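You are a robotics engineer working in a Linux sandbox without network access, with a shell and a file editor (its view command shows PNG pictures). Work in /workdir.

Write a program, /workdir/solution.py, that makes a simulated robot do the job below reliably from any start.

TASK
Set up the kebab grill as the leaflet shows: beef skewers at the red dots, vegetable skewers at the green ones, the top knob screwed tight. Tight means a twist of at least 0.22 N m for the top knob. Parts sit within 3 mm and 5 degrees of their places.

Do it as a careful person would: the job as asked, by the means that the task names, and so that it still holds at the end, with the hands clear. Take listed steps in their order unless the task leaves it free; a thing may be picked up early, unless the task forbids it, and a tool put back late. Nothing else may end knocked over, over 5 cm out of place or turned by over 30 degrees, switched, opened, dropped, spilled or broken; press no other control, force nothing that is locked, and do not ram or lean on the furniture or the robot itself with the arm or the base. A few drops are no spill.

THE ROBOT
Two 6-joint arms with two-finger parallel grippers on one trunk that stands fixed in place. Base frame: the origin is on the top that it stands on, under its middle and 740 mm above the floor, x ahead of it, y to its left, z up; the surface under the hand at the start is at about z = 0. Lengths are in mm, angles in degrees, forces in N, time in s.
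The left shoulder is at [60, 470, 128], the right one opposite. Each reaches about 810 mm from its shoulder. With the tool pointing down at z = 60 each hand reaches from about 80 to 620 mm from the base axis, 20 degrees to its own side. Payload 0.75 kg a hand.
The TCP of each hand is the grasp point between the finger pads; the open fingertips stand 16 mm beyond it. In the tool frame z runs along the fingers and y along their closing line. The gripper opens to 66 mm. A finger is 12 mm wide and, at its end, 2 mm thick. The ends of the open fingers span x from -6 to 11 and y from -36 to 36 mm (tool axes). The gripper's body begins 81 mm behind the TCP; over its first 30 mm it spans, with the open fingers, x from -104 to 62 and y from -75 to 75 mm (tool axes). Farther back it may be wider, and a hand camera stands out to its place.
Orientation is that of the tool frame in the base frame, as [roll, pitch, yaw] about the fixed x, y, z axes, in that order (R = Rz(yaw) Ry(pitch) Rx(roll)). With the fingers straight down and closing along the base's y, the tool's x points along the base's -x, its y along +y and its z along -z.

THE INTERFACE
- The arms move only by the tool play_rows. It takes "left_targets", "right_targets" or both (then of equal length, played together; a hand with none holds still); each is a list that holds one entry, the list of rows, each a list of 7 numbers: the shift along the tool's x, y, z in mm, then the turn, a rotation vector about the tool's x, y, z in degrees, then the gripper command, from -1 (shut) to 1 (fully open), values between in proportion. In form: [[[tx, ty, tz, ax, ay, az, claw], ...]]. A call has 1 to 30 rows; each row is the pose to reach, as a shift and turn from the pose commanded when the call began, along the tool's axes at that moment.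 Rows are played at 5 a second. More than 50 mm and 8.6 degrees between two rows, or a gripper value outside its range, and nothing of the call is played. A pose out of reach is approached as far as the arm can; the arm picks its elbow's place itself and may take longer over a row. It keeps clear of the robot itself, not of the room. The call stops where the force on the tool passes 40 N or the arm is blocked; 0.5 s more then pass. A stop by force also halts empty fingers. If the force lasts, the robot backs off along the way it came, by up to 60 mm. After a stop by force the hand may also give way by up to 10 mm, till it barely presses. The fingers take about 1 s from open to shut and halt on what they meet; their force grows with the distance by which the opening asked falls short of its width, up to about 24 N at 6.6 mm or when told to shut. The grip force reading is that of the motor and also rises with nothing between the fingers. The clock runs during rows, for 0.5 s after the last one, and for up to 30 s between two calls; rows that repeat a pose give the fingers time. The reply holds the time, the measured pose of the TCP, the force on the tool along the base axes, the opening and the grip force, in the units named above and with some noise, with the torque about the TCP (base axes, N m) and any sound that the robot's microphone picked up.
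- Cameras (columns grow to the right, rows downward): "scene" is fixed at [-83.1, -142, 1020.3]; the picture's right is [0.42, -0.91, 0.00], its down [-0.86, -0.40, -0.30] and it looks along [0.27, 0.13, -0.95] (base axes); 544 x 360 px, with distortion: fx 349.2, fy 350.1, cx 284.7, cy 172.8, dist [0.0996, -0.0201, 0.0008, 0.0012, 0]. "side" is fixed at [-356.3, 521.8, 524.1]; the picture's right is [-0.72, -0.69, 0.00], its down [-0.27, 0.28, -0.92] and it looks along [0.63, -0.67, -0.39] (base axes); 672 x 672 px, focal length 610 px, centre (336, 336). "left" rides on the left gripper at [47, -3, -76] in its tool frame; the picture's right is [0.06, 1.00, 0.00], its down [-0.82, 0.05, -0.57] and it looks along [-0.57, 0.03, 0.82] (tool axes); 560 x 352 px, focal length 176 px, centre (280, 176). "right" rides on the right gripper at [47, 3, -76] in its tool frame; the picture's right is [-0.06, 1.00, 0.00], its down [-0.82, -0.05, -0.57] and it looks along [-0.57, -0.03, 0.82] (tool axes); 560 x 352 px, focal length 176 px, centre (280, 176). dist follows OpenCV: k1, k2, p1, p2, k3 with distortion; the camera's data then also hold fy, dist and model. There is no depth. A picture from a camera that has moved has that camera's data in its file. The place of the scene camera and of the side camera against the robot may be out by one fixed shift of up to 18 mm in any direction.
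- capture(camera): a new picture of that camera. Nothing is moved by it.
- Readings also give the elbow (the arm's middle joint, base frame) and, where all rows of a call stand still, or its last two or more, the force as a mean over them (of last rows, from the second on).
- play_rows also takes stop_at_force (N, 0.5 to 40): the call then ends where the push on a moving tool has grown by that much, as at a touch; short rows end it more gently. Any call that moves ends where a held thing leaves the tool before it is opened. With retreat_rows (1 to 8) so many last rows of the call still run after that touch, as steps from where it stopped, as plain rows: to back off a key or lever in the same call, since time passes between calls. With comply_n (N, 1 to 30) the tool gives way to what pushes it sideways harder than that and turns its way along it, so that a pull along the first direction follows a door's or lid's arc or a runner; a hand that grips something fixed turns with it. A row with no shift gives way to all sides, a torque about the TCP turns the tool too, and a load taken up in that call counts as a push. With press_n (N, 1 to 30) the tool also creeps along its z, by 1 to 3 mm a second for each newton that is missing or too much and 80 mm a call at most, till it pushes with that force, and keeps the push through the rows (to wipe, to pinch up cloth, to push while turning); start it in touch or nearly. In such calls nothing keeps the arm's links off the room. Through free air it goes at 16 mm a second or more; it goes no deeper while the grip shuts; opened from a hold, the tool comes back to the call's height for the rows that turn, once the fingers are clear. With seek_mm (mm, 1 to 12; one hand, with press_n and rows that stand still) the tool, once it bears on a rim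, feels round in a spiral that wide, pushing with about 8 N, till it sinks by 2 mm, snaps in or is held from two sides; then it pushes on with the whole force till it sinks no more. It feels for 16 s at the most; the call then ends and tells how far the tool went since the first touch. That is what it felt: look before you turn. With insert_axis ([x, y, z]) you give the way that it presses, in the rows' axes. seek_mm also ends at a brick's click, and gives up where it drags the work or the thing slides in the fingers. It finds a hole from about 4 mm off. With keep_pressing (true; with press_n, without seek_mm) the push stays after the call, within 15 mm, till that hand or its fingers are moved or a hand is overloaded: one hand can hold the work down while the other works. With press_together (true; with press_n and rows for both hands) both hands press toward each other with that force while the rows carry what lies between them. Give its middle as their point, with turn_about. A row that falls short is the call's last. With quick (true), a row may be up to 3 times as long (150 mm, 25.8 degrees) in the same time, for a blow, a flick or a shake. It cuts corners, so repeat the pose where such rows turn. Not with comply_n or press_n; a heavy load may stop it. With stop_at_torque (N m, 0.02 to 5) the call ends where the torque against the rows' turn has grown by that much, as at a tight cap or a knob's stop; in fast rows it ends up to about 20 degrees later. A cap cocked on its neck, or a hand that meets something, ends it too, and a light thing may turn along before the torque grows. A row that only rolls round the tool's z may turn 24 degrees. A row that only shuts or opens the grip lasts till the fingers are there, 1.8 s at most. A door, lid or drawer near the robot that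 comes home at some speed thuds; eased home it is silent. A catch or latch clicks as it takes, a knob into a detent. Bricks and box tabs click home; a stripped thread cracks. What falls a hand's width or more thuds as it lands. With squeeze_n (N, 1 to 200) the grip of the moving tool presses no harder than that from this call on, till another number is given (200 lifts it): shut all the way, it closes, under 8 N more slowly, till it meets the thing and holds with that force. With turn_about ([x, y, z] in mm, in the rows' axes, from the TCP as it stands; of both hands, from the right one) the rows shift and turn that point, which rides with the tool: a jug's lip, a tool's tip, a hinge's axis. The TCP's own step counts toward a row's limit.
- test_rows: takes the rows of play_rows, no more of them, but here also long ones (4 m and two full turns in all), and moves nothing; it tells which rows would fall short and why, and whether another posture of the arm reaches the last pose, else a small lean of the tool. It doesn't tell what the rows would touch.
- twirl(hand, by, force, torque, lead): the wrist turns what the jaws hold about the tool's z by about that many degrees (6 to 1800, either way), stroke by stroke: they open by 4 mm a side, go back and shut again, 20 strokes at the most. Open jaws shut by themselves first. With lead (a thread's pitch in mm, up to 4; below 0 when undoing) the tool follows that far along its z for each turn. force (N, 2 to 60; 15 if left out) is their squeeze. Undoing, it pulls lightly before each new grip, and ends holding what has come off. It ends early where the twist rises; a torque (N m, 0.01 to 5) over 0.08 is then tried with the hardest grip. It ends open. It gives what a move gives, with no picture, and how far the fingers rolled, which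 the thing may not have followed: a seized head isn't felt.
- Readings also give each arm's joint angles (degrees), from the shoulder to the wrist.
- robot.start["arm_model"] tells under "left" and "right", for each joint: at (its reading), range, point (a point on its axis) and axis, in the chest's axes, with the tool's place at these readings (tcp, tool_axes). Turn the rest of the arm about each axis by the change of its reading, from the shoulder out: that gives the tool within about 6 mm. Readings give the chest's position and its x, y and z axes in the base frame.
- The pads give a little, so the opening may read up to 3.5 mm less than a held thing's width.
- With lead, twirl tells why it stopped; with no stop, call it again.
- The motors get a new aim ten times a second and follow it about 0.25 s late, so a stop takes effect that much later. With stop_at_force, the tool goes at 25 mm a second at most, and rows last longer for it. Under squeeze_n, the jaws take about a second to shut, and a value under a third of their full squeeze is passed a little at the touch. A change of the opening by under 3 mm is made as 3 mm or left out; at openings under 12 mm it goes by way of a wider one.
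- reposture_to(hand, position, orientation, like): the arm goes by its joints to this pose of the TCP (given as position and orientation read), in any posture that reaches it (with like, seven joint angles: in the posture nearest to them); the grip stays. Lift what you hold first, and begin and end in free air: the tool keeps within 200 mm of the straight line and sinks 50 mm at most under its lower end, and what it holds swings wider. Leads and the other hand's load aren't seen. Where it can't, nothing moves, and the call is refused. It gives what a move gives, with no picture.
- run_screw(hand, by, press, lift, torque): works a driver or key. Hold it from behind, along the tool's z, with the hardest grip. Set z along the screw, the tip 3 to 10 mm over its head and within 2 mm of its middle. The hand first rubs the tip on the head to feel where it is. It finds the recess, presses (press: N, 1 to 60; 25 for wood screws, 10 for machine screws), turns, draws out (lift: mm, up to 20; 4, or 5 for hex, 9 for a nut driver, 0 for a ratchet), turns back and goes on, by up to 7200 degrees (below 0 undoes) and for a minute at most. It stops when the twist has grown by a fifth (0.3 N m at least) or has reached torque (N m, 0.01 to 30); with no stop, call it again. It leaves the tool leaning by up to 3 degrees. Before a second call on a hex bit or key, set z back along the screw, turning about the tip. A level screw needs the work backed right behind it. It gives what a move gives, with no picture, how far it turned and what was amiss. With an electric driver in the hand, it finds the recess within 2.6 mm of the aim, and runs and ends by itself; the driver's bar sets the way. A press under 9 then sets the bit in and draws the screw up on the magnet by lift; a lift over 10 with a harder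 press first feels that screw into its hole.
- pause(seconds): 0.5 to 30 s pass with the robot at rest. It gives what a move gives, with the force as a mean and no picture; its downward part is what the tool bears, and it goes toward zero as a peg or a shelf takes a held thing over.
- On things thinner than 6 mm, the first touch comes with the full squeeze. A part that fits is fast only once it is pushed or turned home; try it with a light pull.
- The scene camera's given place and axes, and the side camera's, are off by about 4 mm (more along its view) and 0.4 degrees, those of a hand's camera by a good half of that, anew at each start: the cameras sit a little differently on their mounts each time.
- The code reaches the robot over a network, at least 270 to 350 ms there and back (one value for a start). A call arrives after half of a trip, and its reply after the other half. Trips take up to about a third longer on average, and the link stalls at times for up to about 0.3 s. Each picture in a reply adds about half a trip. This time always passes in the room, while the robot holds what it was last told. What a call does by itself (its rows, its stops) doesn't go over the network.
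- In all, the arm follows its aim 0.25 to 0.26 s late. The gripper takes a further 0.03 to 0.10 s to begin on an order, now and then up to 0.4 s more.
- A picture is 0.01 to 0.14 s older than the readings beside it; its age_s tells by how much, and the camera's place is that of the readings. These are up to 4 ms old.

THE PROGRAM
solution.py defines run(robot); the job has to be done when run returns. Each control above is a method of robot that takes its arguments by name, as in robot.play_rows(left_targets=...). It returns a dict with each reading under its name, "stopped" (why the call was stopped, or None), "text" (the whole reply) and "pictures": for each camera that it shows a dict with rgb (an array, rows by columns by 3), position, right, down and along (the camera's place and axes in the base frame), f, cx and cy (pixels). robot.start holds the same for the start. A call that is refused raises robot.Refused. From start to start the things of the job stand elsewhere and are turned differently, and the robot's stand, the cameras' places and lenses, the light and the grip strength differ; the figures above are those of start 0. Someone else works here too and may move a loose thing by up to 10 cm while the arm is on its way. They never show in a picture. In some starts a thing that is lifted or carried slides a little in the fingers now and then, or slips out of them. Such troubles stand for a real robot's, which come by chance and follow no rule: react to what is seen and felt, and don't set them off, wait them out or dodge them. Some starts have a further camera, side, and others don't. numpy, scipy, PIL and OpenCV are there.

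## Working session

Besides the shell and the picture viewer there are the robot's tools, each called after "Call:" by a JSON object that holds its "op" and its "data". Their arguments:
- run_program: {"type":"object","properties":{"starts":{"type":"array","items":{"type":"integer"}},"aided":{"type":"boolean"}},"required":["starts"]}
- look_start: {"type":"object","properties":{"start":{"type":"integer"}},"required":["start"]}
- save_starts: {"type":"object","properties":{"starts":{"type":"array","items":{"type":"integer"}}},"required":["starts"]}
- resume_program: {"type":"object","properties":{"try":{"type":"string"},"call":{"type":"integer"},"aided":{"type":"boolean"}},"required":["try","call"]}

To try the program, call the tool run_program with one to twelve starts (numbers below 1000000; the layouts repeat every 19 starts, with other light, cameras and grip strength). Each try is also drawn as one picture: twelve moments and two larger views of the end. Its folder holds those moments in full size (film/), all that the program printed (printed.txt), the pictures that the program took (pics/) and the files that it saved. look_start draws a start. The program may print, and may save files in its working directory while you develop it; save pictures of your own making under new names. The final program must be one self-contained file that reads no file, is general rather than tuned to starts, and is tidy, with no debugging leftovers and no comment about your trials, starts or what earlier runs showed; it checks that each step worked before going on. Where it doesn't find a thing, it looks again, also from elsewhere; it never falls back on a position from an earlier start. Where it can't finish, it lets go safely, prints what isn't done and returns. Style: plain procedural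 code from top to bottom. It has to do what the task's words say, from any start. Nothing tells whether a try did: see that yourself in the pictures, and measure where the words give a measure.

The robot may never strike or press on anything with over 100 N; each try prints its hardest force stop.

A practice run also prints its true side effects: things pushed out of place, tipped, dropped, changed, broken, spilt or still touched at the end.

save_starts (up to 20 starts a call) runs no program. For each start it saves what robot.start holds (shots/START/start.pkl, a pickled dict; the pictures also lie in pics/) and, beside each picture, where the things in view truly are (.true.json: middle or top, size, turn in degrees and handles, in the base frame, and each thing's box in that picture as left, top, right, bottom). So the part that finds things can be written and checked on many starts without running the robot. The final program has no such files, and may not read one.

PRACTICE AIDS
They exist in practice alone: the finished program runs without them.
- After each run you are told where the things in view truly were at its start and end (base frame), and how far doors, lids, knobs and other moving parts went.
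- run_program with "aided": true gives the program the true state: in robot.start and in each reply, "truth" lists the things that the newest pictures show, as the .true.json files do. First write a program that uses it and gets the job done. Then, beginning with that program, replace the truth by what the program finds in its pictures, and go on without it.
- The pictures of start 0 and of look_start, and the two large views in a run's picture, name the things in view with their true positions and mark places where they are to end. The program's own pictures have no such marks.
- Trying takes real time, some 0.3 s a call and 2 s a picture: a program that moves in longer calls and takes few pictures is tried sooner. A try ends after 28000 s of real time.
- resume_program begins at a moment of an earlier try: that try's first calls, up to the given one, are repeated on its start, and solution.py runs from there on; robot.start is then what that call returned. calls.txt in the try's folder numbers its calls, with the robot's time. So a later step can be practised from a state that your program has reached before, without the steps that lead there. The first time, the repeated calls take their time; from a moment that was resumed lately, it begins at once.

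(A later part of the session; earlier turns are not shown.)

```bash
cd /workdir && wc -l src/*.py && cat mk.sh && cat src/g_survey.py
```

```text
   113 src/a_kin.py
   172 src/b_plan.py
   159 src/c_see.py
   237 src/d_move.py
   122 src/e_cal.py
    33 src/exp2.py
    46 src/exp_common.py
   193 src/f_parts.py
   277 src/g_survey.py
   158 src/g_zlost.py
   839 src/h_work.py
   112 src/kin.py
    47 src/vis0.py
    65 src/x_cal.py
    46 src/x_data.py
    42 src/x_dev.py
    32 src/y_exp1.py
    62 src/y_exp2.py
     8 src/y_full.py
    70 src/y_scen.py
    34 src/y_scen2.py
  2867 total
#!/bin/bash
cd /workdir && cat src/[a-h]_*.py "$@" > solution.py && python -c "import ast;ast.parse(open('solution.py').read())" && wc -l solution.py
# ---------------------------------------------------------------- survey of the table from above

CELL = 2.5
GRID = np.stack(np.meshgrid(np.arange(-100, 760, CELL), np.arange(-560, 560, CELL), [0.0], indexing="ij"), -1)[:, :, 0]
PATCH = np.stack(np.meshgrid(*[np.arange(-50, 51) * CELL] * 2, indexing="ij"), -1)
RACK = np.array([[i * 62.0, j * 62.0, 0] for i in (-1, 0, 1) for j in (-0.5, 0.5)])


def add_shades(view):
    """Adds maps of how grey, light, red and green each pixel is against the wood of the table."""
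    logs = np.log(view["rgb"] + 6)
    warm, plum, light = logs @ [1, 0, -1], logs @ [1, -2, 1], logs.mean(-1)
    table = GRID[(GRID[..., 0] > 0) & (GRID[..., 0] < 560) & (np.abs(GRID[..., 1]) < 400)][::7]
    uv = project(view, table)
    wood = sample(np.dstack([warm, plum, light]).astype(np.float32), uv[sample(view["open"], uv) > 0.99])
    wood = np.median(wood[wood[:, 0] >= np.percentile(wood[:, 0], 45)], 0)
    view["shades"] = np.dstack([np.clip((wood[0] - warm - 0.04) / 0.28, 0, 1), np.clip(light - wood[2], -1, 1),
                                np.clip((plum - wood[1] - 0.15) / 0.4, 0, 1), np.clip((wood[1] - plum - 0.15) / 0.3, 0, 1)]).astype(np.float32)
    return view


def from_above(view, z):
    return sample(view["shades"], project(view, GRID + [0, 0, z]))


def band(r0, r1, at=(0, 0)):
    r = norm(PATCH - at, axis=-1)
    return np.clip(np.minimum(r - r0 if r0 else CELL, r1 - r) / CELL + 0.5, 0, 1)


def mean_in(image, mask):
    return cv2.filter2D(image, -1, (mask / mask.sum()).astype(np.float32), borderType=cv2.BORDER_REPLICATE)


def peaks(score, least, apart, count):
    """Places and heights of the best peaks of a score map."""
    score, found = score.copy(), []
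    while len(found) < count and score.max() > least:
        at = GRID.reshape(-1, 3)[np.argmax(score)]
        found.append((at, float(score.max())))
        score[norm(GRID - at, axis=-1) < apart] = -9
    return found


def spot_base(view):
    top = from_above(view, PLATE)
    both = top[..., 0] + top[..., 1]
    found = peaks(np.minimum(mean_in(top[..., 0], band(60, 97)), mean_in(both, band(85, 99)) - mean_in(both, band(104, 116))), 0.45, 200, 1)
    return found[0][0] if found else None


def star_mask(yaw, grow):
    mask = band(0, 12 + grow)
    for a in yaw + np.arange(6) * np.pi / 3:
        along, across = PATCH @ [np.cos(a), np.sin(a)], PATCH @ [-np.sin(a), np.cos(a)]
        spoke = np.clip((2.5 + grow - np.abs(across)) / CELL + 0.5, 0, 1) * (along > 0) * (along < PEGS - 9)
        mask = np.maximum.reduce([mask, spoke, band(max(8 - grow, 0), 11 + grow, polar(PEGS, a)[:2])])
    return mask


def ring_score(view, r, z):
    """How well the picture's edges run round a level circle about each place."""
    top = cv2.GaussianBlur(sample(view["rgb"], project(view, GRID + [0, 0, z])), (0, 0), 0.6)
    slope = ((cv2.Sobel(top, -1, 0, 1) + 1j * cv2.Sobel(top, -1, 1, 0)) ** 2).mean(-1) / 64
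    slope /= np.abs(slope) + 9
    kernel = band(r - 2.5, r + 2.5)
    kernel = kernel * np.exp(2j * bearing(PATCH)) / kernel.sum()
    return sum(cv2.filter2D(np.float32(f(slope)), -1, np.float32(f(kernel))) for f in (np.real, np.imag))


def part_scores(view):
    """For each kind of part, how well it would explain the picture at each place, and how much this picture counts there."""
    grey, light = np.moveaxis(from_above(view, 12)[..., :2], -1, 0)
    body, hole, round_it = mean_in(grey, band(15, 25)), mean_in(grey, band(0, 8)), mean_in(grey, band(31, 40))
    scores = {"cup": np.minimum(body, hole + 0.1) - round_it,
              "collar": body - round_it - 0.8 * hole + 0.4 * mean_in(light, band(15, 25)),
              "knob": np.minimum(mean_in(grey, band(0, 14)) - mean_in(grey, band(21, 29)), -1.3 * mean_in(light, band(0, 6))),
              "guard": ring_score(view, 22, 164)}
    grey = from_above(view, 4)[..., 0]
    scores["star"] = np.max([mean_in(grey, star_mask(a, 0)) - 1.5 * mean_in(grey, band(0, 82) * (1 - star_mask(a, 5)))
                             for a in rad(np.arange(0, 60, 5))], 0)
    eye = view["T"][:3, 3]
    steep = np.float32((eye[2] / norm(GRID - eye, axis=-1)) ** 4)
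    return {kind: (score, steep * sample(view["open"], project(view, GRID + [0, 0, SHAPES[kind][0][2]]))) for kind, score in scores.items()}


def skewer_scores(views):
    """How well a beef or a vegetable skewer, standing at each place, would explain the pictures."""
    sums = 0
    for view in views:
        weight = view["open"][..., None] * (1 if "hand" in view else 1 + len(views) / 6)
        image = np.dstack([add_shades(dict(view))["shades"][..., 2:] * weight, weight])
        sums = sums + np.mean([sample(image, project(view, GRID + [0, 0, z])) for z in np.arange(50, 195, 12)], 0)
    return sums[..., :2] / (sums[..., 2:] + 0.2)


def spot_rack(food, slots, old, reach):
    """The rack's pose, within reach of an old one, at which skewers in those slots explain the map of food; None if there is none."""
    food = food.max(-1) * (norm((GRID - grill["T"][:3, 3])[..., :2], axis=-1) > RIM)
    food = mean_in(food, band(0, 6)) - 0.7 * mean_in(food, band(22, 34))
    yaws = rad(np.arange(-90, 90, 3))
    turns = turn(2, yaws) @ old[:3, :3]
    racks = np.array([mean_in(food, sum(band(0, 3, p[:2]) for p in slots @ R.T)) for R in turns]) - 0.02 * np.abs(yaws)[:, None, None]
    away = norm(GRID - old[:3, 3], axis=-1) / reach
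    racks = (racks - 0.04 * away) * (away < 1)
    found = peaks(racks.max(0), 0.1, 200, 1)
    return frame(found[0][0], turns[np.argmax(racks.max((1, 2)))]) if found else None


def spot_leaflet(view):
    """The middle of the leaflet's foot, with x into the leaflet, and the foot's length; None if it isn't seen."""
    top = from_above(view, 5)
    paper = (cv2.GaussianBlur(top[..., 0], (0, 0), 1) > 0.4) & (GRID[..., 0] > 380) & (GRID[..., 0] < 680)
    paper |= (top[..., 2:].max(-1) > 0.2) | (top[..., 1] < -0.5)
    paper = ndimage.binary_opening(ndimage.binary_fill_holes(paper & (GRID[..., 0] > 380)), np.ones((27, 45)))
    labels, n = ndimage.label(paper & (np.abs(GRID[..., 1]) < 480))
    if not n:
        return None
    paper = labels == 1 + np.argmax(np.bincount(labels.ravel())[1:])
    columns = np.flatnonzero(paper.any(0))
    foot = GRID[paper.argmax(0)[columns], columns]
    foot = foot[foot[:, 0] < np.percentile(foot[:, 0], 20) + 25]
    slope, x = np.polyfit(foot[:, 1], foot[:, 0], 1)
    y = (foot[0, 1] + foot[-1, 1]) / 2
    return frame([x + slope * y, y, 0], turn(2, -np.arctan(slope))), foot[-1, 1] - foot[0, 1]


def best_views(views, kind, T, count=2):
    """The hand pictures that show a place best."""
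    top = SHAPES[kind][-1][2]
    P = apply(T, np.r_[polar(SHAPES[kind][-1][0], np.arange(6.0), top), [[0, 0, top / 2]]])
    walls = walls_round(T)
    rated = [((sample(v["open"], project(v, P)) * unblocked(v["T"][:3, 3], P, walls)).mean() ** 4 * v["T"][2, 3]
              / norm(v["T"][:3, 3] - P[-1]) ** 2, i) for i, v in enumerate(views) if "hand" in v]
    return [views[i] for worth, i in sorted(rated, reverse=True)[:count] if worth > 4e-4]


def add_heat(heat, view):
    """Adds a picture's evidence for standing parts to the sums."""
    for kind, (score, weight) in part_scores(add_shades(view)).items():
        heat[kind] = heat.get(kind, 0) + np.float32([score * weight, weight])
    del view["shades"]


def look_down(at, top=0.0, size=40.0, distances=(170, 340), unlike=None):
    """A picture of a place from above, from another side than a given one, by the hand that gets there; None if neither does."""
    P = at + np.r_[polar(size, np.arange(6.0), top), [[0, 0, 0]]]
    shunned = unit(unlike["T"][:3, 3] - at) if unlike else np.zeros(3)
    for h in sorted(HANDS, key=lambda h: norm(SHOULDER[h] - at) + dice.uniform(0, 120)):
        park(OTHER[h])
        view = peer(h, P, walls_round(frame(at)), distances, (50, 88), lambda ways: np.minimum(norm(ways - shunned, axis=-1), 0.8) ** 2)
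        if view:
            return view
    return None


def look_round(at, size, distances):
    """Pictures of a place from two sides, as far as the hands get there."""
    first = look_down(at, 0, size, distances)
    return [view for view in (first, look_down(at, 0, size, distances, first)) if view]


def on_table(at):
    return frame([at[0], at[1], grill["T"][2, 3]])


def vacant(score, lost=None):
    """The score map without the places that are taken or out of reach."""
    taken = [[*grill["T"][:2, 3], 112], [0, 0, 70]] + [[*p[:2], 40] for p in posts["rack"]] + [[*SHOULDER[h][:2], 115] for h in HANDS]
    taken += [[*p["T"][:2, 3], SHAPES[p["kind"]][0][0] + 12] for p in parts if not p["placed"] and p is not lost]
    score = score * (GRID[..., 0] > -40) * (np.abs(GRID[..., 1]) < 520)
    for x, y, r in taken:
        score[np.hypot(GRID[..., 0] - x, GRID[..., 1] - y) < r] = 0
    return score


def find_standing(views, heat, kind, count):
    """Poses of up to so many parts of a kind; doubtful ones get a closer look."""
    found, doubtful = [], []
    for at, height in peaks(vacant(heat[kind][0] / (heat[kind][1] + 0.2)), 0.15, 40, count + 6):
        shown = best_views(views, kind, on_table(at)) if height > {"collar": 0.2, "guard": 0.25}.get(kind, 0.35) else []
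        T, share = locate(shown, kind, on_table(at), 12) if shown else (None, 0)
        if share > 0.6 or share + height > 1.3:
            found.append((share + height, T))
        else:
            doubtful.append((height, on_table(at)))
    for height, T in doubtful[:4]:
        view = look_down(T[:3, 3], SHAPES[kind][-1][2]) if len(found) < count else None
        if view:
            views.append(view)
            T, share = locate([view], kind, T, 14)
            log("doubt", kind, height, share, T[:3, 3])
            found += [(share, T)] * int(share > 0.6 or share + height > 1.25)
    return [T for _, T in sorted(found, key=lambda f: -f[0])[:count]]


def note_rack(views, reach):
    """Finds the rack within reach of where it was, and notes where the skewers stand that are still in it."""
    waiting = [p for p in parts if "slot" in p]
    food, slots = skewer_scores(views), np.array([p["slot"] for p in waiting])
    rack = spot_rack(food, slots, bot["rack"], reach)
    if rack is None:
        return False
    bot["rack"] = rack
    posts["rack"] = np.array([[*p[:2], r, 0, top] for r, top in ((11, 38), (36, 9)) for p in apply(rack, RACK)])
    greenness = [food[norm(GRID - p, axis=-1) < 7].mean(0) @ [-1, 1] for p in apply(rack, slots)]
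    for part, slot in zip(waiting, slots[np.argsort(greenness)]):
        part.update(slot=slot, T=raised(on_table(apply(rack, slot)), IN_RACK))
        mark_part(part)
    return True


def mark_clutter(x, gap):
    """Marks the low things that lie about on the left, but for a lane of that half width at x."""
    for side, end in ((-1, 150), (1, 690)):
        half = max(side * (end - x) - gap, 0) / 2
        slabs["clutter", side] = frame([end - side * half, 550, 0]), np.array([half, 205, 35 if half else 0])


def stand_clear():
    """Marks what is fixed in the room and takes both hands out of the picture."""
    posts["mast"] = np.array([[0, 0, 55, 0, 110], [-20, 0, 45, 0, 250], [-60, 0, 45, 200, 400], [-110, 0, 50, 350, 600]], float)
    slabs["wall"] = frame([800, 0, 0]), np.array([150, 2000, 2000])
    slabs["other kit"] = frame([450, 750, 0]), np.array([250, 300, 220])
    mark_clutter(420, 0)
    slabs["leaflet"] = frame([440, -170, 0], turn(1, rad(28))) @ frame([100, 0, 160]), np.array([100, 280, 170])
    beware(frame([380, 0, 0]), [320, 320, 205])
    for h in HANDS:
        renew_aim(h)
        T = arms[h]["T"]
        a = bearing(T[:3, 3] - SHOULDER[h])
        glide(h, frame(T[:3, 3] + polar(-45, a, 60), turn(2, a) @ turn(1, rad(-12)) @ turn(2, -a) @ T[:3, :3]), 1.0)
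    slabs["tall"] = frame([275, 40, 0]), np.array([70, 90, 260])
    for h in HANDS:
        park(h)


def survey():
    """Finds the base, the leaflet and the rack, calibrates the arms and finds all parts."""
    for attempt in range(4):
        scene = add_shades(look("scene"))
        at = spot_base(scene)
        if at is None:
            continue
        grill["T"] = frame(at)
        bot["rack"] = spot_rack(skewer_scores([scene]), RACK, frame([350, 0, 0]), 420)
        if bot["rack"] is None:
            continue
        slabs.pop("tall", None)
        mark_base(25)
        beware(frame([380, 0, 0]), [280, 300, 165])
        posts["rack"] = np.array([[*bot["rack"][:2, 3], 112, 0, 205]])
        views = calibrate()
        if views:
            break
        for h in HANDS:
            correct_arm(h, np.zeros(6), arms[h]["given mount"])
    else:
        trouble("the grill's base or the skewers aren't found")
    bot["scene shift"] = frame(np.r_[grill["T"][:2, 3] - at[:2], 0])
    scene = look("scene")
    bot["first scene"] = scene["rgb"]
    for k, slot in enumerate(RACK):
        add_part(SKEWERS[k // 3], raised(on_table(apply(bot["rack"], slot)), IN_RACK))["slot"] = slot
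    if not note_rack([scene] + views, 420):
        trouble("the skewers aren't found")
    leaflet = spot_leaflet(add_shades(scene))
    if leaflet is not None:
        slabs["leaflet"] = leaflet[0] @ frame([-10, 0, 0], turn(1, rad(28))) @ frame([100, 0, 160]), np.array([100, leaflet[1] / 2 + 15, 170])
    heat = {}
    for view in [scene] + views:
        add_heat(heat, view)
    for kind, count in (("star", 1), ("guard", 1), ("collar", 1), ("cup", 6), ("knob", 1)):
        for T in find_standing(views, heat, kind, count):
            add_part(kind, T)
    beware()
```

```bash
cd /workdir && cat src/g_zlost.py
```

```text
# ---------------------------------------------------------------- looking for a part that is lost

# tilts at which a part can come to rest, each with the height of its foot's middle
RESTS = {"collar": ((0, 0), (180, 21), (90, 28), (30, 14)), "guard": ((0, 0), (90, 22.5)), "star": ((0, 0),),
         "cup": ((0, 0), (118, 29.4), (75, 21), (180, 42), (22, 8)), "knob": ((0, 0), (180, 21.4), (90, 16.5)),
         **{k: ((90, 13), (75, 3), (105, 54)) for k in SKEWERS}}


def hide_known(view):
    """Marks the things whose places are known as unseen in a picture."""
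    for x, y, r, foot, top in np.vstack([*posts.values(), *[arm_posts(h) for h in HANDS if h != view.get("hand")]]):
        P = np.vstack([polar(1.05 * r + 2, np.arange(12) * np.pi / 6, z) for z in np.linspace(foot, top, 4)]) + [x, y, 0]
        P = P[apply(inv(view["T"]), P)[:, 2] > 20]
        if len(P):
            cover(view, P, 1)
    T, half = slabs["leaflet"]
    P = apply(T, half * np.array([[-0.9, y, z] for y in np.linspace(-1, 1, 7) for z in np.linspace(-1, 1, 7)]))
    P = P[apply(inv(view["T"]), P)[:, 2] > 20]
    if len(P):
        cover(view, P, 1)


def strange_map(view, kind):
    """How much the picture shows, at each place, of something that may be a lost part of that kind."""
    view = dict(view, open=view["open"].copy())
    hide_known(view)
    logs = cv2.GaussianBlur(np.log(view["rgb"] + 20), (0, 0), 0.8)
    busy = np.clip(norm(np.dstack([cv2.Sobel(logs, -1, 1, 0), cv2.Sobel(logs, -1, 0, 1)]), axis=-1) / 1.2 - 0.15, 0, 1)
    busy = food_map(view, kind) if kind in SKEWERS else busy
    if "hand" not in view:
        change = logs - cv2.GaussianBlur(np.log(bot["first scene"] + 20), (0, 0), 0.8)
        busy = busy * np.clip(cv2.dilate(norm(change - np.median(change, (0, 1)), axis=-1), np.ones((3, 3))) / 0.15 - 0.5, 0, 1)
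    busy = sample(np.float32(busy * view["open"]), project(view, GRID + 15 * UP))
    busy = mean_in(busy, band(0, size_of(kind)) + band(0, 0.6 * size_of(kind))) * size_of(kind) / 25
    return busy * (GRID[..., 0] > -60) * (GRID[..., 0] < 660) * (np.abs(GRID[..., 1]) < 500)


def size_of(kind):
    return max(SHAPES[kind][0][0], SHAPES[kind][-1][2] / 2.5)


def search(view, kind, at):
    """Looks for a part that has come to rest in any way about a place; returns its pose and the share of its edges that agree."""
    out, length = norm((at - grill["T"][:3, 3])[:2]), SHAPES[kind][-1][2]
    floors = grill["T"][2, 3] + np.array([0] * int(out > RIM - 25) + [PLATE] * int(out < RIM))
    yaws = rad(np.arange(0, 180, 4) if kind == "guard" else np.arange(0, 360, 6 if kind in SKEWERS else 10))
    starts = np.array([frame([at[0], at[1], floor], turn(2, yaw)) @ frame([-length / 2 * np.sin(rad(tilt)), 0, z], turn(1, rad(tilt)))
                       for floor in floors for tilt, z in RESTS[kind] for yaw in (yaws if tilt % 180 else [0])])
    if kind not in SKEWERS:
        return locate([view], kind, starts, 36 if kind == "guard" else 26, tries=20)
    poses = np.vstack([shifted(T, 28, 4) for T in starts])
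    score = food_scores(view, kind, poses) - 0.4 * np.abs(poses[:, 2, 2])
    return locate([view], kind, poses[np.argsort(-score)[:8]], 12, tries=8) if score.max() > 0.3 else (starts[0], 0.0)


def nearness(at, scale):
    return 1 / (1 + (norm((GRID - at)[..., :2], axis=-1) / scale) ** 2)


def in_sight(view, kind, T):
    """The share of a part's edges that the fingers and the picture's border leave in view."""
    C = inv(T) @ view["T"]
    return sample(view["open"], project(view, part_edges(kind, C)[:, :3], C)).mean()


def lowest_point(kind, T):
    """How high over the table a part at this pose comes nearest to it."""
    return min(T[2, 3] + z * T[2, 2] - min(r, 13 if kind in SKEWERS else r) * norm(T[:2, 2])
               for r, foot, top in SHAPES[kind] for z in (foot, top)) - grill["T"][2, 3]


def scan(view, part, spot, guesses):
    """The best pose of a part that a hand's picture shows, among the guesses or about a spot, and the share of its edges that agree."""
    kind = part["kind"]
    reach, lean = (14, 1e-4) if kind in SKEWERS else (9, 0.06 if kind == "star" else 0.02)
    found = [locate([view], kind, guesses, reach, 2.0, lean=lean) if len(guesses) else (None, 0.0)]
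    if found[0][1] > 0.65:
        return found[0]
    places = [at for at, _ in peaks(strange_map(view, kind) * nearness(spot, 90), 0.08, 1.8 * size_of(kind), 2)]
    found += [search(view, kind, at) for at in places + [spot] * int(norm((spot - grill["T"][:3, 3])[:2]) < RIM + 40)]
    if kind not in SKEWERS:
        score, weight = part_scores(add_shades(view))[kind]
        found += [locate([view], kind, on_table(at), 14) for at, _ in peaks(vacant(score * (weight > 0.1), part) * nearness(spot, 150), 0.15, 40, 2)]
    others = np.array([p["T"][:3, 3] for p in parts if p is not part] + [[0, 0, 0]])
    found = [(T, share * min(in_sight(view, kind, T) / 0.7, 1)) for T, share in found
             if share and norm(others - T[:3, 3], axis=1).min() > 9 and lowest_point(kind, T) > -8]
    return max(found, key=lambda f: f[1], default=(None, 0.0))


def find_again(part, lasts, guesses):
    """Looks for a part: where the scene has changed, at the guessed poses, about its last places, and then all over the table."""
    kind, top, last = part["kind"], SHAPES[part["kind"]][-1][2], lasts[0]
    posts.pop(part["name"], None)
    changes = peaks(strange_map(look("scene"), kind) * nearness(last, 200), 0.05, 1.8 * size_of(kind), 3)
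    likely = [(at, []) for at, height in changes if height > 0.25] + [(G[0, :3, 3], G) for G in guesses]
    likely += [(at, []) for at, height in changes if height <= 0.25] + [(at, []) for at in lasts]
    rest = sorted((np.array([x, y, 0.0]) for x in (110, 290, 470) for y in (-330, -160, 10, 180, 330)), key=lambda at: norm(at - last))
    beware(on_table(last), [170, 170, top + 15])
    log("LOOK FOR", part["name"], last, str([(tuple(int(c) for c in at[:2]), round(x, 2)) for at, x in changes]))
    for spot, poses in 2 * likely + [(at, []) for at in rest]:
        view = look_down(spot, 10, 1.3 * size_of(kind), (150 + top, 340 + top / 2))
        T, share = scan(view, part, spot, poses) if view else (None, 0.0)
        log("scan", spot, share, *([T[:3, 3], deg(np.arccos(T[2, 2]))] if share else []))
        if share > 0.62:
            break
    beware()
    if share <= 0.62:
        trouble("the %s isn't found" % kind)
    standing = upright(T) and kind not in SKEWERS and lowest_point(kind, T) < 8
    part["T"] = on_table(T[:3, 3]) @ frame(R=turn(2, bearing(T[:3, 0]))) if standing else T
    mark_part(part)


def move_base(T):
    """Notes the base's new pose; what is on it has gone along."""
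    for part in parts:
        if part["placed"]:
            part["T"] = T @ inv(grill["T"]) @ part["T"]
    grill["T"] = T
    mark_base()


def fit_base(view, spread, track=True):
    """False if a hand's picture shows that the base isn't where it was; small shifts are tracked."""
    B = grill["T"]
    shot = view, lambda u: inv(B @ nudge(np.r_[u[:3], 0, 0, u[3]])) @ view["T"], base_edges
    u, _, share, count = fit([shot], np.zeros(4), [spread, spread, 0.4, spread / 160])
    log("base", share, count, u * [1, 1, 1, 57])
    if track and share > 0.6 and count > 14:
        move_base(B @ nudge([u[0], u[1], 0, 0, 0, u[3]]))
    return share > 0.4 or count < 25


def find_base(h):
    """Has a free hand look, from afar and then from near, where the base is."""
    for attempt in range(4):
        B, rim = grill["T"], polar(RIM, np.arange(6.0), PLATE)
        beware(B, [120, 120, STUD_TOP])
        view = peer(h, apply(B, rim), posts["mast"], (280, 450), (40, 85))
        beware()
        if view is None:
            continue
        if fit_base(view, 0.8):
            break
        at = spot_base(add_shades(view))
        sight = sight_base(view, B if at is None or attempt == 3 else on_table(at) @ frame(R=B[:3, :3]), True)
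        log("FIND BASE", at, sight is not None)
        if sight:
            T = view["T"] @ inv(sight[0])
            move_base(on_table(T[:3, 3]) @ frame(R=turn(2, bearing(T[:3, 0]))))
            fit_base(view, 4.0)
            view = peer(h, apply(grill["T"], rim), posts["mast"], (170, 300), (40, 85))
            if view is None or fit_base(view, 3.0):
                break
    log("BASE AT", grill["T"][:3, 3], deg(bearing(grill["T"][:3, 0])))
    park(h)
```

```bash
cd /workdir && sed -n 1,430p src/h_work.py
```

```text
# ---------------------------------------------------------------- choosing grasps

# height of the fingers' lowest corner on the part, how far they reach past its axis, its width, room to open, tilts by preference
GRASPS = {"collar": (1.5, 5, 56, 10, (53, 46, 57)), "guard": (141, 12, 45, 21, (50, 60, 40, 70)),
          "cup": (19, 11, 20, 24, (25, 33, 15, 42, 50)), "star": (5.5, 6, 25, 22, (20, 30, 10, 40, 50)),
          "knob": (3, 8, 33, 22, (20, 10, 28, 36)), "ring": (-6.5, 6, 25, 20, (20, 30, 10, 40)),
          **{k: (157, 8, 9.6, 26, (25, 35, 15, 45, 55)) for k in SKEWERS}}
# where to pinch a part that is only to be put elsewhere: height, width, room to open, least and widest angle from its axis
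PINCHES = {"collar": [(6, 56, 10, 20, 160)], "guard": [(140, 45, 21, 20, 120), (82, 45, 21, 70, 110)],
           "cup": [(33, 20, 24, 20, 90), (13, 52, 14, 90, 180)], "star": [(12, 25, 22, 20, 60)], "knob": [(11, 33, 22, 20, 160)],
           **{k: [(168, 9.6, 18, 20, 140), (18, 4, 22, 60, 160)] for k in SKEWERS}}
# height of the part's foot on the grill, how far above that it meets its guide, how far above it comes in, how far above it counts as home
SEATS = {"collar": (45, 175, 222, 4), "guard": (57, 10, 213, 5.5), "cup": (45, 12, 28, 4.5), "star": (222, 32, 46, 4),
         "knob": (247, 8, 24, 3), **{k: (60, 27, 42, 5) for k in SKEWERS}}
# how much better it is to have the camera above the fingers than under them
OVERHEAD = {"collar": 0, "guard": 8, "cup": 3, "star": 0, "knob": 4, **{k: -12 for k in SKEWERS}}
AZIMUTHS = rad(np.arange(0, 360, 10))
# The star's hub has eight sides and turns in the fingers unless they lie on two of them, as at every third of these azimuths.
HUB_AZIMUTHS, HUB_FLATS = rad(np.arange(7.5, 360, 15)), 24.3
BACK, LIFT = 45.0, 45.0


def grasp_pose(kind, tilt, roll, azimuth=0.0):
    """The tool's pose in the frame of the part that it holds."""
    low, past = GRASPS[kind][:2]
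    return frame([0, 0, low + past * np.cos(tilt) + 6 * np.sin(tilt)], tool_axes(azimuth, tilt, roll)) @ frame([0, 0, past - 16])


def room_for(h, T, opening, skip=()):
    """How much room the arm has at each of these tool poses; the fingertips may come closer than the rest."""
    balls = hand_balls(opening)
    balls[:, 3] -= np.clip(balls[:, 2] + 20, 0, 30) * 0.3
    q = ik(h, T).reshape(-1, 6)
    return np.minimum(clearance(h, q, balls, tuple(skip) + (OTHER[h],)), 8 + joint_room(h, q)).reshape(T.shape[:-2])


def room_to_set(h, jaws, T, top, skip=(), wide=0.75):
    """The room to back off from these tool poses, and to go straight up from them; the jaws are a width and the room to open."""
    poses = [T @ frame([0, 0, -BACK])] + [raised(T, z) for z in np.linspace(0, top, 2 + int(top // 70))]
    return room_for(h, np.stack(poses), jaws[0] + wide * jaws[1], skip).min(0)


def room_to_take(h, part, G):
    return room_to_set(h, part["jaws"], part["T"] @ G, lift_for(part["kind"], part["T"]), [part["name"]], 1.0)


def lift_for(kind, T):
    """How far a part at this pose must be raised to be free, also of the post."""
    foot = apply(inv(grill["T"]), T[:3, 3])
    return max(SEATS[kind][0] + SEATS[kind][2] - foot[2], 10) if norm(foot[:2]) < 15 else LIFT


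def seat_of(kind, place):
    """Where a part belongs: on the post, or on the peg of that number."""
    return grill["T"] @ frame(polar(0 if place is None else PEGS, (place or 0) * np.pi / 3, SEATS[kind][0]))


def choose_move(loose, places):
    """Takes the place that is hardest to fill, and gives it with the best part, hand and grasp, and the room that the arm has."""
    kind = loose[0]["kind"]
    azimuths = HUB_AZIMUTHS if kind == "star" else AZIMUTHS
    G = np.array([[grasp_pose(kind, rad(tilt), roll, azimuths) for roll in (0, np.pi)] for tilt in GRASPS[kind][4]])
    take = np.array([[room_to_take(h, part, G) for h in HANDS] for part in loose])[..., None]
    q = np.array([[ik(h, part["T"] @ G) for h in HANDS] for part in loose])[..., None, :]
    liking = np.array([0, OVERHEAD[kind]])[:, None, None] - max(OVERHEAD[kind], 0) - 1.5 * np.arange(len(G))[:, None, None, None]
    liking = liking + 0.03 * np.minimum(take, 40) - 0.5 * np.abs(q[..., 3])
    choices = []
    for place in places:
        T = seat_of(kind, place) @ G
        room = np.array([room_to_set(h, GRASPS[kind][2:4], T, SEATS[kind][2], [p["name"] for p in loose if on_seat(p, place, 30)]) for h in HANDS])
        room = np.minimum(take, room[..., None, :])
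        if kind == "star":
            room = np.where(np.abs(wrap(azimuths[:, None] - azimuths, np.pi / 3)) < 0.01, room, -99)
            room = np.minimum(room, np.min([np.roll(room.max(-1, keepdims=True), k, -2) for k in (-1, 1)], 0))
        swirl = np.abs(q[..., 5] - np.array([ik(h, T)[..., None, :, 5] for h in HANDS]))
        worth = np.minimum(room, 18) + 3 * np.minimum(room - 6, 0) + liking - 3 * np.maximum(swirl - 2, 0)
        k = np.unravel_index(np.argmax(worth), worth.shape)
        choices.append((np.maximum(worth.max((1, 2, 3, 4, 5)), 0).sum(), place, loose[k[0]], HANDS[k[1]], G[k[2:5]], room[k]))
    return min(choices, key=lambda c: c[0] + 1000 * (c[-1] < 3))[1:]


def choose_pinch(part):
    """The hand and the grasp, as near the part's axis as can be, to take it from where it lies."""
    choices = []
    for height, width, spare, least, widest in PINCHES[part["kind"]]:
        tilts = np.arange(least, widest + 1, 10)[:, None, None]
        G = frame([0, 0, height], tool_axes(AZIMUTHS, rad(tilts), np.array([[0], [np.pi]]))) @ frame([0, 0, min(GRASPS[part["kind"]][1], 7) - 16])
        tips = apply(part["T"] @ G.reshape(-1, 4, 4), [[x, y * (width + spare + 4), 16] for x in (-6, 6) for y in (-0.5, 0.5)])
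        over_table = tips[..., 2].min(1).reshape(G.shape[:3]) - grill["T"][2, 3]
        room = np.minimum([room_to_take(h, dict(part, jaws=(width, spare)), G) for h in HANDS], 6 + 3 * over_table)
        worth = np.minimum(room, 13) + 3 * np.minimum(room - 8, 0) - 0.15 * tilts + dice.uniform(0, 1, room.shape) - 2 * len(choices)
        k = np.unravel_index(np.argmax(worth), worth.shape)
        log("PINCH", part["name"], width, HANDS[k[0]], int(tilts.ravel()[k[1]]), int(k[2]), room[k])
        choices += [(worth[k], (width, spare), HANDS[k[0]], G[k[1:]])] * int(room[k] > 2)
    if not choices:
        trouble("there is no room to take the " + part["kind"])
    _, part["jaws"], h, G = max(choices, key=lambda c: c[0])
    return h, G


# ---------------------------------------------------------------- taking and carrying

def hold(h, part, G):
    """Notes the tool's pose on the part that it holds."""
    part["grasp"] = G
    balls = part_balls(part["kind"])
    arms[h]["load"] = np.c_[apply(inv(G), balls[:, :3]), balls[:, 3]]


def holding(h, part):
    return abs(arms[h]["opening"] + 1.5 - part["jaws"][0]) < 4.5


def check_hold(h, part):
    if not holding(h, part):
        trouble("the %s isn't in the fingers" % part["kind"])


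def pinch_of(kind, G):
    """The frame on the part's axis where the pads press, with its y along their closing line."""
    return frame(apply(G, [0, 0, 16 - GRASPS[kind][1]]) * UP, turn(2, bearing(G[:3, 1]) - np.pi / 2))


def approach(h, part, G):
    """Goes to just before the part, with a look at it from above and one from near."""
    kind, views = part["kind"], []
    park(OTHER[h])
    set_grip(h, sum(part["jaws"]))
    for lifts in ((80, 55, 30), (0,)):
        qs = ik(h, np.array([raised(part["T"] @ G @ frame([0, 0, -BACK]), z) for z in lifts]))
        if not any(travel(h, q) for q in qs[clearance(h, qs) > (12 if lifts[0] else 0)][:1]):
            if lifts[0]:
                continue
            trouble("there is no way to the " + kind)
        view = look(h)
        if kind in SKEWERS and not upright(part["T"]) and in_sight(view, kind, part["T"]) < 0.6:
            continue
        views.append(view)
        posts.pop(part["name"], None)
        T, share = locate(views[-1:], kind, part["T"], 6 if len(views) > 1 else 22 if kind in SKEWERS else 14)
        log("locate", part["name"], share, T[:3, 3] - part["T"][:3, 3])
        if share < (0.38 if kind in SKEWERS + ("knob",) else 0.5) or "slot" in part and norm((T - part["T"])[:2, 3]) > 14:
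            trouble("the %s isn't where it was" % kind)
        T = T @ frame(R=turn(2, -wrap(bearing((inv(part["T"]) @ T)[:3, 0]), np.pi / 3) * (kind != "star")))
        part["T"] = T if len(views) == 1 or upright(T) else locate(views, kind, T, 3)[0]
        mark_part(part)


def grip(h, part, G):
    """Shuts the fingers on the part before them; the pads centre it and set its axis parallel to them."""
    kind, T = part["kind"], part["T"]
    glide(h, T @ G @ frame([0, 0, -BACK + 10]), 0.3)
    glide(h, T @ G, 0.3)
    settle(h, (0, 0, 8), 1.2, 3)
    miss = miss_at(h, (0, 0, 8))
    if norm(miss) > 7:
        trouble("the fingers don't get round the " + kind)
    set_grip(h, 0)
    log("shut", miss, arms[h]["opening"], bot["reply"][h + "_grasp_force"])
    check_hold(h, part)
    pinch = pinch_of(kind, G)
    P = inv(arms[h]["T"]) @ T @ pinch
    P = nudge(np.r_[P[:3, 3] * [1, 0, 1], np.cross(P[:3, 2], unit(P[:3, 2] * [1, 0, 1]))]) @ frame(R=P[:3, :3])
    posts.pop(part["name"], None)
    part.pop("slot", None)
    hold(h, part, pinch @ inv(P))


def held_pose(h, part):
    return arms[h]["T"] @ inv(part["grasp"])


def lift(h, part):
    glide(h, raised(fk(h, arms[h]["goal"]), lift_for(part["kind"], held_pose(h, part))), 0.25)
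    check_hold(h, part)


def bring(h, part, seats, top):
    """Carries the part to above that one of the seats which suits the arm best, and gives its number."""
    room = room_to_set(h, part["jaws"], seats @ part["grasp"], top)
    qs = ik(h, raised(seats @ part["grasp"], top))
    worth = np.minimum(room, 20) - 0.5 * np.abs(qs[:, 3]) - 0.3 * np.abs(qs - arms[h]["q"]).sum(1)
    best = [k for k in np.argsort(-worth)[:3] if room[k] > 1]
    for level in (True, False):
        for k in best:
            log("bring", level, room[k], deg(qs[k]))
            if travel(h, qs[k], 14, level):
                check_hold(h, part)
                return k
    trouble("there is no way to carry the " + part["kind"])


def measure_hold(h, part, view):
    """Finds in the hand's own picture how the part sits in the fingers."""
    kind, G = part["kind"], part["grasp"]
    pinch = pinch_of(kind, G)
    step, tip, most, slide = {"star": (1.5, 3.0, 15, 12), "guard": (1.0, 1.0, 30, 21)}.get(kind, (0.75, 2.5, 20, 18))
    x, z, pitch, yaw = (a.ravel() for a in np.meshgrid(np.arange(-4.5 // step, 5 // step + 1) * step, np.arange(-slide, 4.1, 1.5),
                                                       rad(np.arange(-most, most + 0.1, tip)), rad(np.arange(-16, 17, 2) if kind == "star" else 0)))
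    poses = view["tool"] @ inv(G) @ pinch @ frame(np.c_[x, 0 * x, z], turn(1, pitch) @ turn(2, yaw)) @ inv(pinch)
    score = edge_scores(view, part_edges(kind, G @ arms[h]["mount"]), inv(view["T"]) @ poses)
    cost = 0.004 * np.hypot(x, z) + (0.5 if kind == "knob" else 0.25) * np.abs(pitch)
    doubt = [1.0, 0.3, 1.0] + ([0.03] * 3 if kind == "star" else [0.008, 0.008 if kind == "knob" else 0.02, 1e-4])
    T, share = best_fit([view], lambda _, C: part_edges(kind, C), poses, score, cost, pinch[2, 3], lambda T: ((T @ pinch)[:3, :3], doubt), 7)
    log("hold", kind, share, *(lambda D: (D[:3, 3], deg(rotvec(D[:3, :3]))))(inv(pinch) @ G @ inv(view["tool"]) @ T @ pinch))
    log("note", view.update(kind=kind, G0=G, G1=inv(T) @ view["tool"], holder=view["tool"], share=share))
    if share > 0.45:
        hold(h, part, inv(T) @ view["tool"])


def watch(h, part):
    """Takes the other hand to where it sees a held skewer from the side, clear of the holder's next moves; gives its picture or None."""
    T, closing = held_pose(h, part), arms[h]["T"][:3, 1]
    alike = np.array([p["T"][:3, 3] - T[:3, 3] for p in parts if p["kind"] == part["kind"] and p is not part])

    def liking(ways):
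        aside = np.abs(np.cross(ways[:, None], alike)[..., 2]).min(1)
        return (0.02 + (ways @ closing) ** 4) * np.clip(aside / 40, 0.3, 1)

    walls, last = walls_round(T), ik(h, raised(arms[h]["T"], -50) @ frame([0, 0, -BACK]))
    sweep = np.vstack([arm_posts(h), arm_posts(h, last)]) - [0, 0, 0, 25, 0]
    posts["sweep"] = sweep[sweep[:, 2] > 8]
    P = apply(T, np.vstack([polar(8, np.arange(4) * np.pi / 2, z) for z in (5, 30, 60, 100)]))
    view = peer(OTHER[h], P, walls, (110, 280), (-5, 28), liking)
    del posts["sweep"]
    return view


def sight_skewer(h, part, view, bare):
    """The grasp on a skewer as the other hand's picture shows it, by the food and by the rod's end if that is bare; None if unseen."""
    kind, G = part["kind"], part["grasp"]
    pinch = pinch_of(kind, G)

    def swung(pitch, z):
        return view["tools"][h] @ inv(G) @ pinch @ frame(polar(0, pitch, z), turn(1, pitch)) @ inv(pinch)

    pitch, z = (a.ravel() for a in np.meshgrid(rad(np.arange(-21, 21.1, 0.35)), np.arange(-36, 13 if bare else 28, 1.5)))
    score = food_scores(view, kind, swung(pitch, z)) - 0.4 * np.abs(pitch) - 0.004 * np.abs(z)
    k = np.argmax(score)
    fine = pitch[k] + rad(np.arange(-1.4, 1.41, 0.07))
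    rod = rod_scores(view, swung(fine, z[k])) * np.exp(-0.5 * ((fine - pitch[k]) / rad(0.9)) ** 2)
    log("side", score[k], -165 * pitch[k], z[k], "rod", rod.max(), -165 * fine[np.argmax(rod)], "square", abs(unit(view["T"][:3, 3] - held_pose(h, part)[:3, 3]) @ arms[h]["T"][:3, 1]))
    log("note", view.update(kind=kind, G1=G, holder=view["tools"][h], side=True))
    if score[k] < 0.4:
        return None
    return inv(swung(fine[np.argmax(rod)] if bare and rod.max() > 40 else pitch[k], z[k] * (abs(z[k]) > 5))) @ view["tools"][h]


def base_in_place(h, view):
    """Checks the base in a picture of that hand, past its load."""
    for *centre, r in arms[h]["load"]:
        cover(view, centre + r * np.vstack([np.eye(3), -np.eye(3)]) * 1.3, 2, arms[h]["mount"])
    return fit_base(view, 0.8)


# ---------------------------------------------------------------- setting parts on the grill

# The skewers are all left leaning the same way round the post. The star is turned to meet them, and then back to right them.
LEAN, STAR_TURN = 6.0, rad(-1.8)


def round_post(place):
    return grill["T"][:3, :3] @ polar(1, (place + 1.5) * np.pi / 3)


def set_skewers():
    return [p for p in parts if p["kind"] in SKEWERS and p["placed"]]


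def leans():
    """How far the handles of the skewers on the grill lean round the post."""
    return np.array([(p["T"] - seat_of(p["kind"], p["place"]))[:3, 3] @ round_post(p["place"]) for p in set_skewers()])


def on_seat(part, place, high=None):
    """Whether the part stands on that seat, or no higher than given above it."""
    kind = part["kind"]
    off = part["T"][:3, 3] - seat_of(kind, place)[:3, 3]
    return upright(part["T"]) and norm(off[:2]) < (11 if kind in SKEWERS else 4.5) and -8 < off[2] < (high or SEATS[kind][3])


def sits_well(part, place):
    """Whether the part is on its seat, and a skewer leans as it should."""
    off = (part["T"] - seat_of(part["kind"], place))[:3, 3]
    return on_seat(part, place) and (part["kind"] not in SKEWERS or norm((off - LEAN * round_post(place))[:2]) < 4.5)


def note_placed(part, place):
    kind = part["kind"]
    part.update(placed=True, place=place, checked=False)
    posts.pop(part["name"], None)
    x, y, z = apply(inv(grill["T"]), seat_of(kind, place)[:3, 3] + (LEAN / 2 * round_post(place) if kind in SKEWERS else 0))
    grill["on"][part["name"]] = [[x, y, r, z + foot, z + top] for r, foot, top in SHAPES[kind]]
    mark_base()


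def note_loose(part):
    part["placed"] = False
    grill["on"].pop(part["name"], None)
    mark_part(part)


def foot_of(h, part, seat):
    return apply(inv(seat), held_pose(h, part)[:3, 3])


def sink(h, part, seat, z, pace=0.15):
    """Sends the part's foot to that height over the seat; gives the height that it gets to."""
    glide(h, raised(seat @ part["grasp"], z), pace)
    check_hold(h, part)
    log("  at", float(z), foot_of(h, part, seat), bot["reply"][h + "_force"])
    return foot_of(h, part, seat)[2]


def wiggle(h, part, seat, z, sizes=(1.5, 3.0, 4.5, 6.0)):
    """Circles and twists the part, ever wider, where it bears at that height; True as soon as it sinks."""
    a, twist = np.arange(19) * np.pi / 6, rad(1.5)
    if part["kind"] == "star":
        sizes, twist = (sizes, 0) if z > SEATS["star"][1] - 2.5 else (sizes[:2], twist)
    for size in sizes:
        ways = frame(polar(size * np.minimum(1, np.minimum(a, a[::-1])), 1.3 * a, z - 8), turn(2, twist * size * np.sin(a)))
        play(h, ik(h, seat @ ways @ part["grasp"]))
        log("  wiggle", size, foot_of(h, part, seat)[2], bot["reply"][h + "_force"])
        if foot_of(h, part, seat)[2] < z - 3:
            return True
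    return False


def push_home(h, part, seat, start):
    """Lowers the part along its guide till it bears, with a wiggle where it sticks; True if it may be let go there."""
    kind = part["kind"]
    home = SEATS[kind][3]
    for level in np.linspace(max(start, -7), -7, 1 + int(np.ceil(max(start + 7, 0) / 22))):
        z = sink(h, part, seat, level)
        if z > max(level + 7, home):
            if kind in SKEWERS or not wiggle(h, part, seat, z):
                return False
            z = sink(h, part, seat, level)
    if kind in ("guard", "knob"):
        wiggle(h, part, seat, z, [2.0])
        z = sink(h, part, seat, -7)
    if z < -3.5:
        z = sink(h, part, seat, -13)
    return -7 < z < home


def lower(h, part, seat):
    """Lines the part up just over its guide and lowers it; True if it goes on."""
    (_, entry, top, _), foot = SEATS[part["kind"]], inv(part["grasp"])[:3, 3]
    if top > entry + 25:
        sink(h, part, seat, top, 0.2)
        settle(h, foot, 1.5, 2)
    for level in np.linspace(top, entry + 6, 2 + (top - entry) // 24)[1:]:
        z = sink(h, part, seat, level)
        if z > level + 7 and not (part["kind"] not in SKEWERS and wiggle(h, part, seat, z)):
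            return False
    settle(h, foot, 0.7, 4)
    return push_home(h, part, seat, entry - 11)


def insert(h, part, place):
    """Carries the held part to its place and onto its guide, measuring anew for each try; gives the seat, turned as the part is."""
    kind, top, spin = part["kind"], SEATS[part["kind"]][2], None
    turns = frame(R=turn(2, AZIMUTHS[::6] if kind == "star" else AZIMUTHS))
    for attempt in range(7 if kind in SKEWERS else 5):
        spin = turns[bring(h, part, seat_of(kind, place) @ turns, top)] if spin is None else spin
        view = look(h)
        if kind not in SKEWERS:
            measure_hold(h, part, view)
        there = base_in_place(h, view)
        side = watch(h, part) if there and kind in SKEWERS else None
        if not there or side and not fit_base(side, 0.8, False) or attempt == 1 and kind == "knob":
            find_base(OTHER[h])
            spin = None
            continue
        seat = seat_of(kind, place) @ spin
        G = sight_skewer(h, part, side, True) if side else None
        if G is not None:
            slid = (held_pose(h, part) - arms[h]["T"] @ inv(G))[2, 3]
            hold(h, part, G)
            if slid > 9:
                glide(h, raised(fk(h, arms[h]["goal"]), slid), 0.2)
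                continue
        aside = polar(4.0, bearing((seat @ part["grasp"])[:3, 2]) + np.pi * attempt) * (kind in SKEWERS and attempt > (4 if side else 0))
        if lower(h, part, frame(aside) @ seat @ frame(R=turn(2, leans().mean() / PEGS if kind == "star" else 0))):
            G = sight_skewer(h, part, look(OTHER[h]), False) if side else None
            tip = np.zeros(3) if G is None else apply(inv(seat) @ arms[h]["T"], inv(G)[:3, 3])
            if norm(tip[:2]) < 8 and tip[2] < 12:
                return seat
        sink(h, part, seat, top, 0.3)
        if kind == "star":
            break
    trouble("the %s doesn't go on" % kind)


def release(h, part):
    width, spare = part["jaws"]
    check_hold(h, part)
    part["T"] = held_pose(h, part)
    set_grip(h, width + 0.75 * spare, 2)
    arms[h]["load"] = NOTHING
    glide(h, fk(h, arms[h]["goal"]) @ frame([0, 0, -BACK]), 0.3)


def above_seat(kind, seat):
    """The poses at which a part may be found on its guide."""
    return np.array([raised(seat, z) for z in np.arange(-5 * (kind == "knob"), 1 if kind in SKEWERS else min(SEATS[kind][1], 25) + 5, 5)])


def leave(h, part, place, seat):
    """Gives the part its last touch, lets go and looks where it is."""
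    kind, z = part["kind"], foot_of(h, part, seat)[2]
    aim = raised(seat, z - 3) @ frame(R=turn(2, STAR_TURN * (kind == "star")))
    if kind in SKEWERS:
        pivot = raised(seat, 13)[:3, 3]
        glide(h, nudge(np.r_[pivot, np.cross(UP, round_post(place)) * (LEAN + 1.5) / 155]) @ frame(-pivot) @ raised(aim, 2) @ part["grasp"], 0.1)
        settle(h, (0, 0, 8), 1.2, 3)
        aim = frame(LEAN * round_post(place)) @ aim
    else:
        sink(h, part, aim, 0)
    release(h, part)
    view = look(h)
    T, share = locate([view], kind, above_seat(kind, seat), 10 if kind in SKEWERS else 3, 0.5 if kind in SKEWERS else 4.0)
    part["T"] = T if share > 0.5 else raised(aim, 3)
    part["touches"] += 1
    log("LEFT", part["name"], share, apply(frame(R=turn(2, -(place or 0) * np.pi / 3)) @ inv(seat_of(kind, place)), T[:3, 3]), deg(bearing((inv(seat) @ T)[:3, 0])))
    if not base_in_place(h, view):
        mark_part(part)
```

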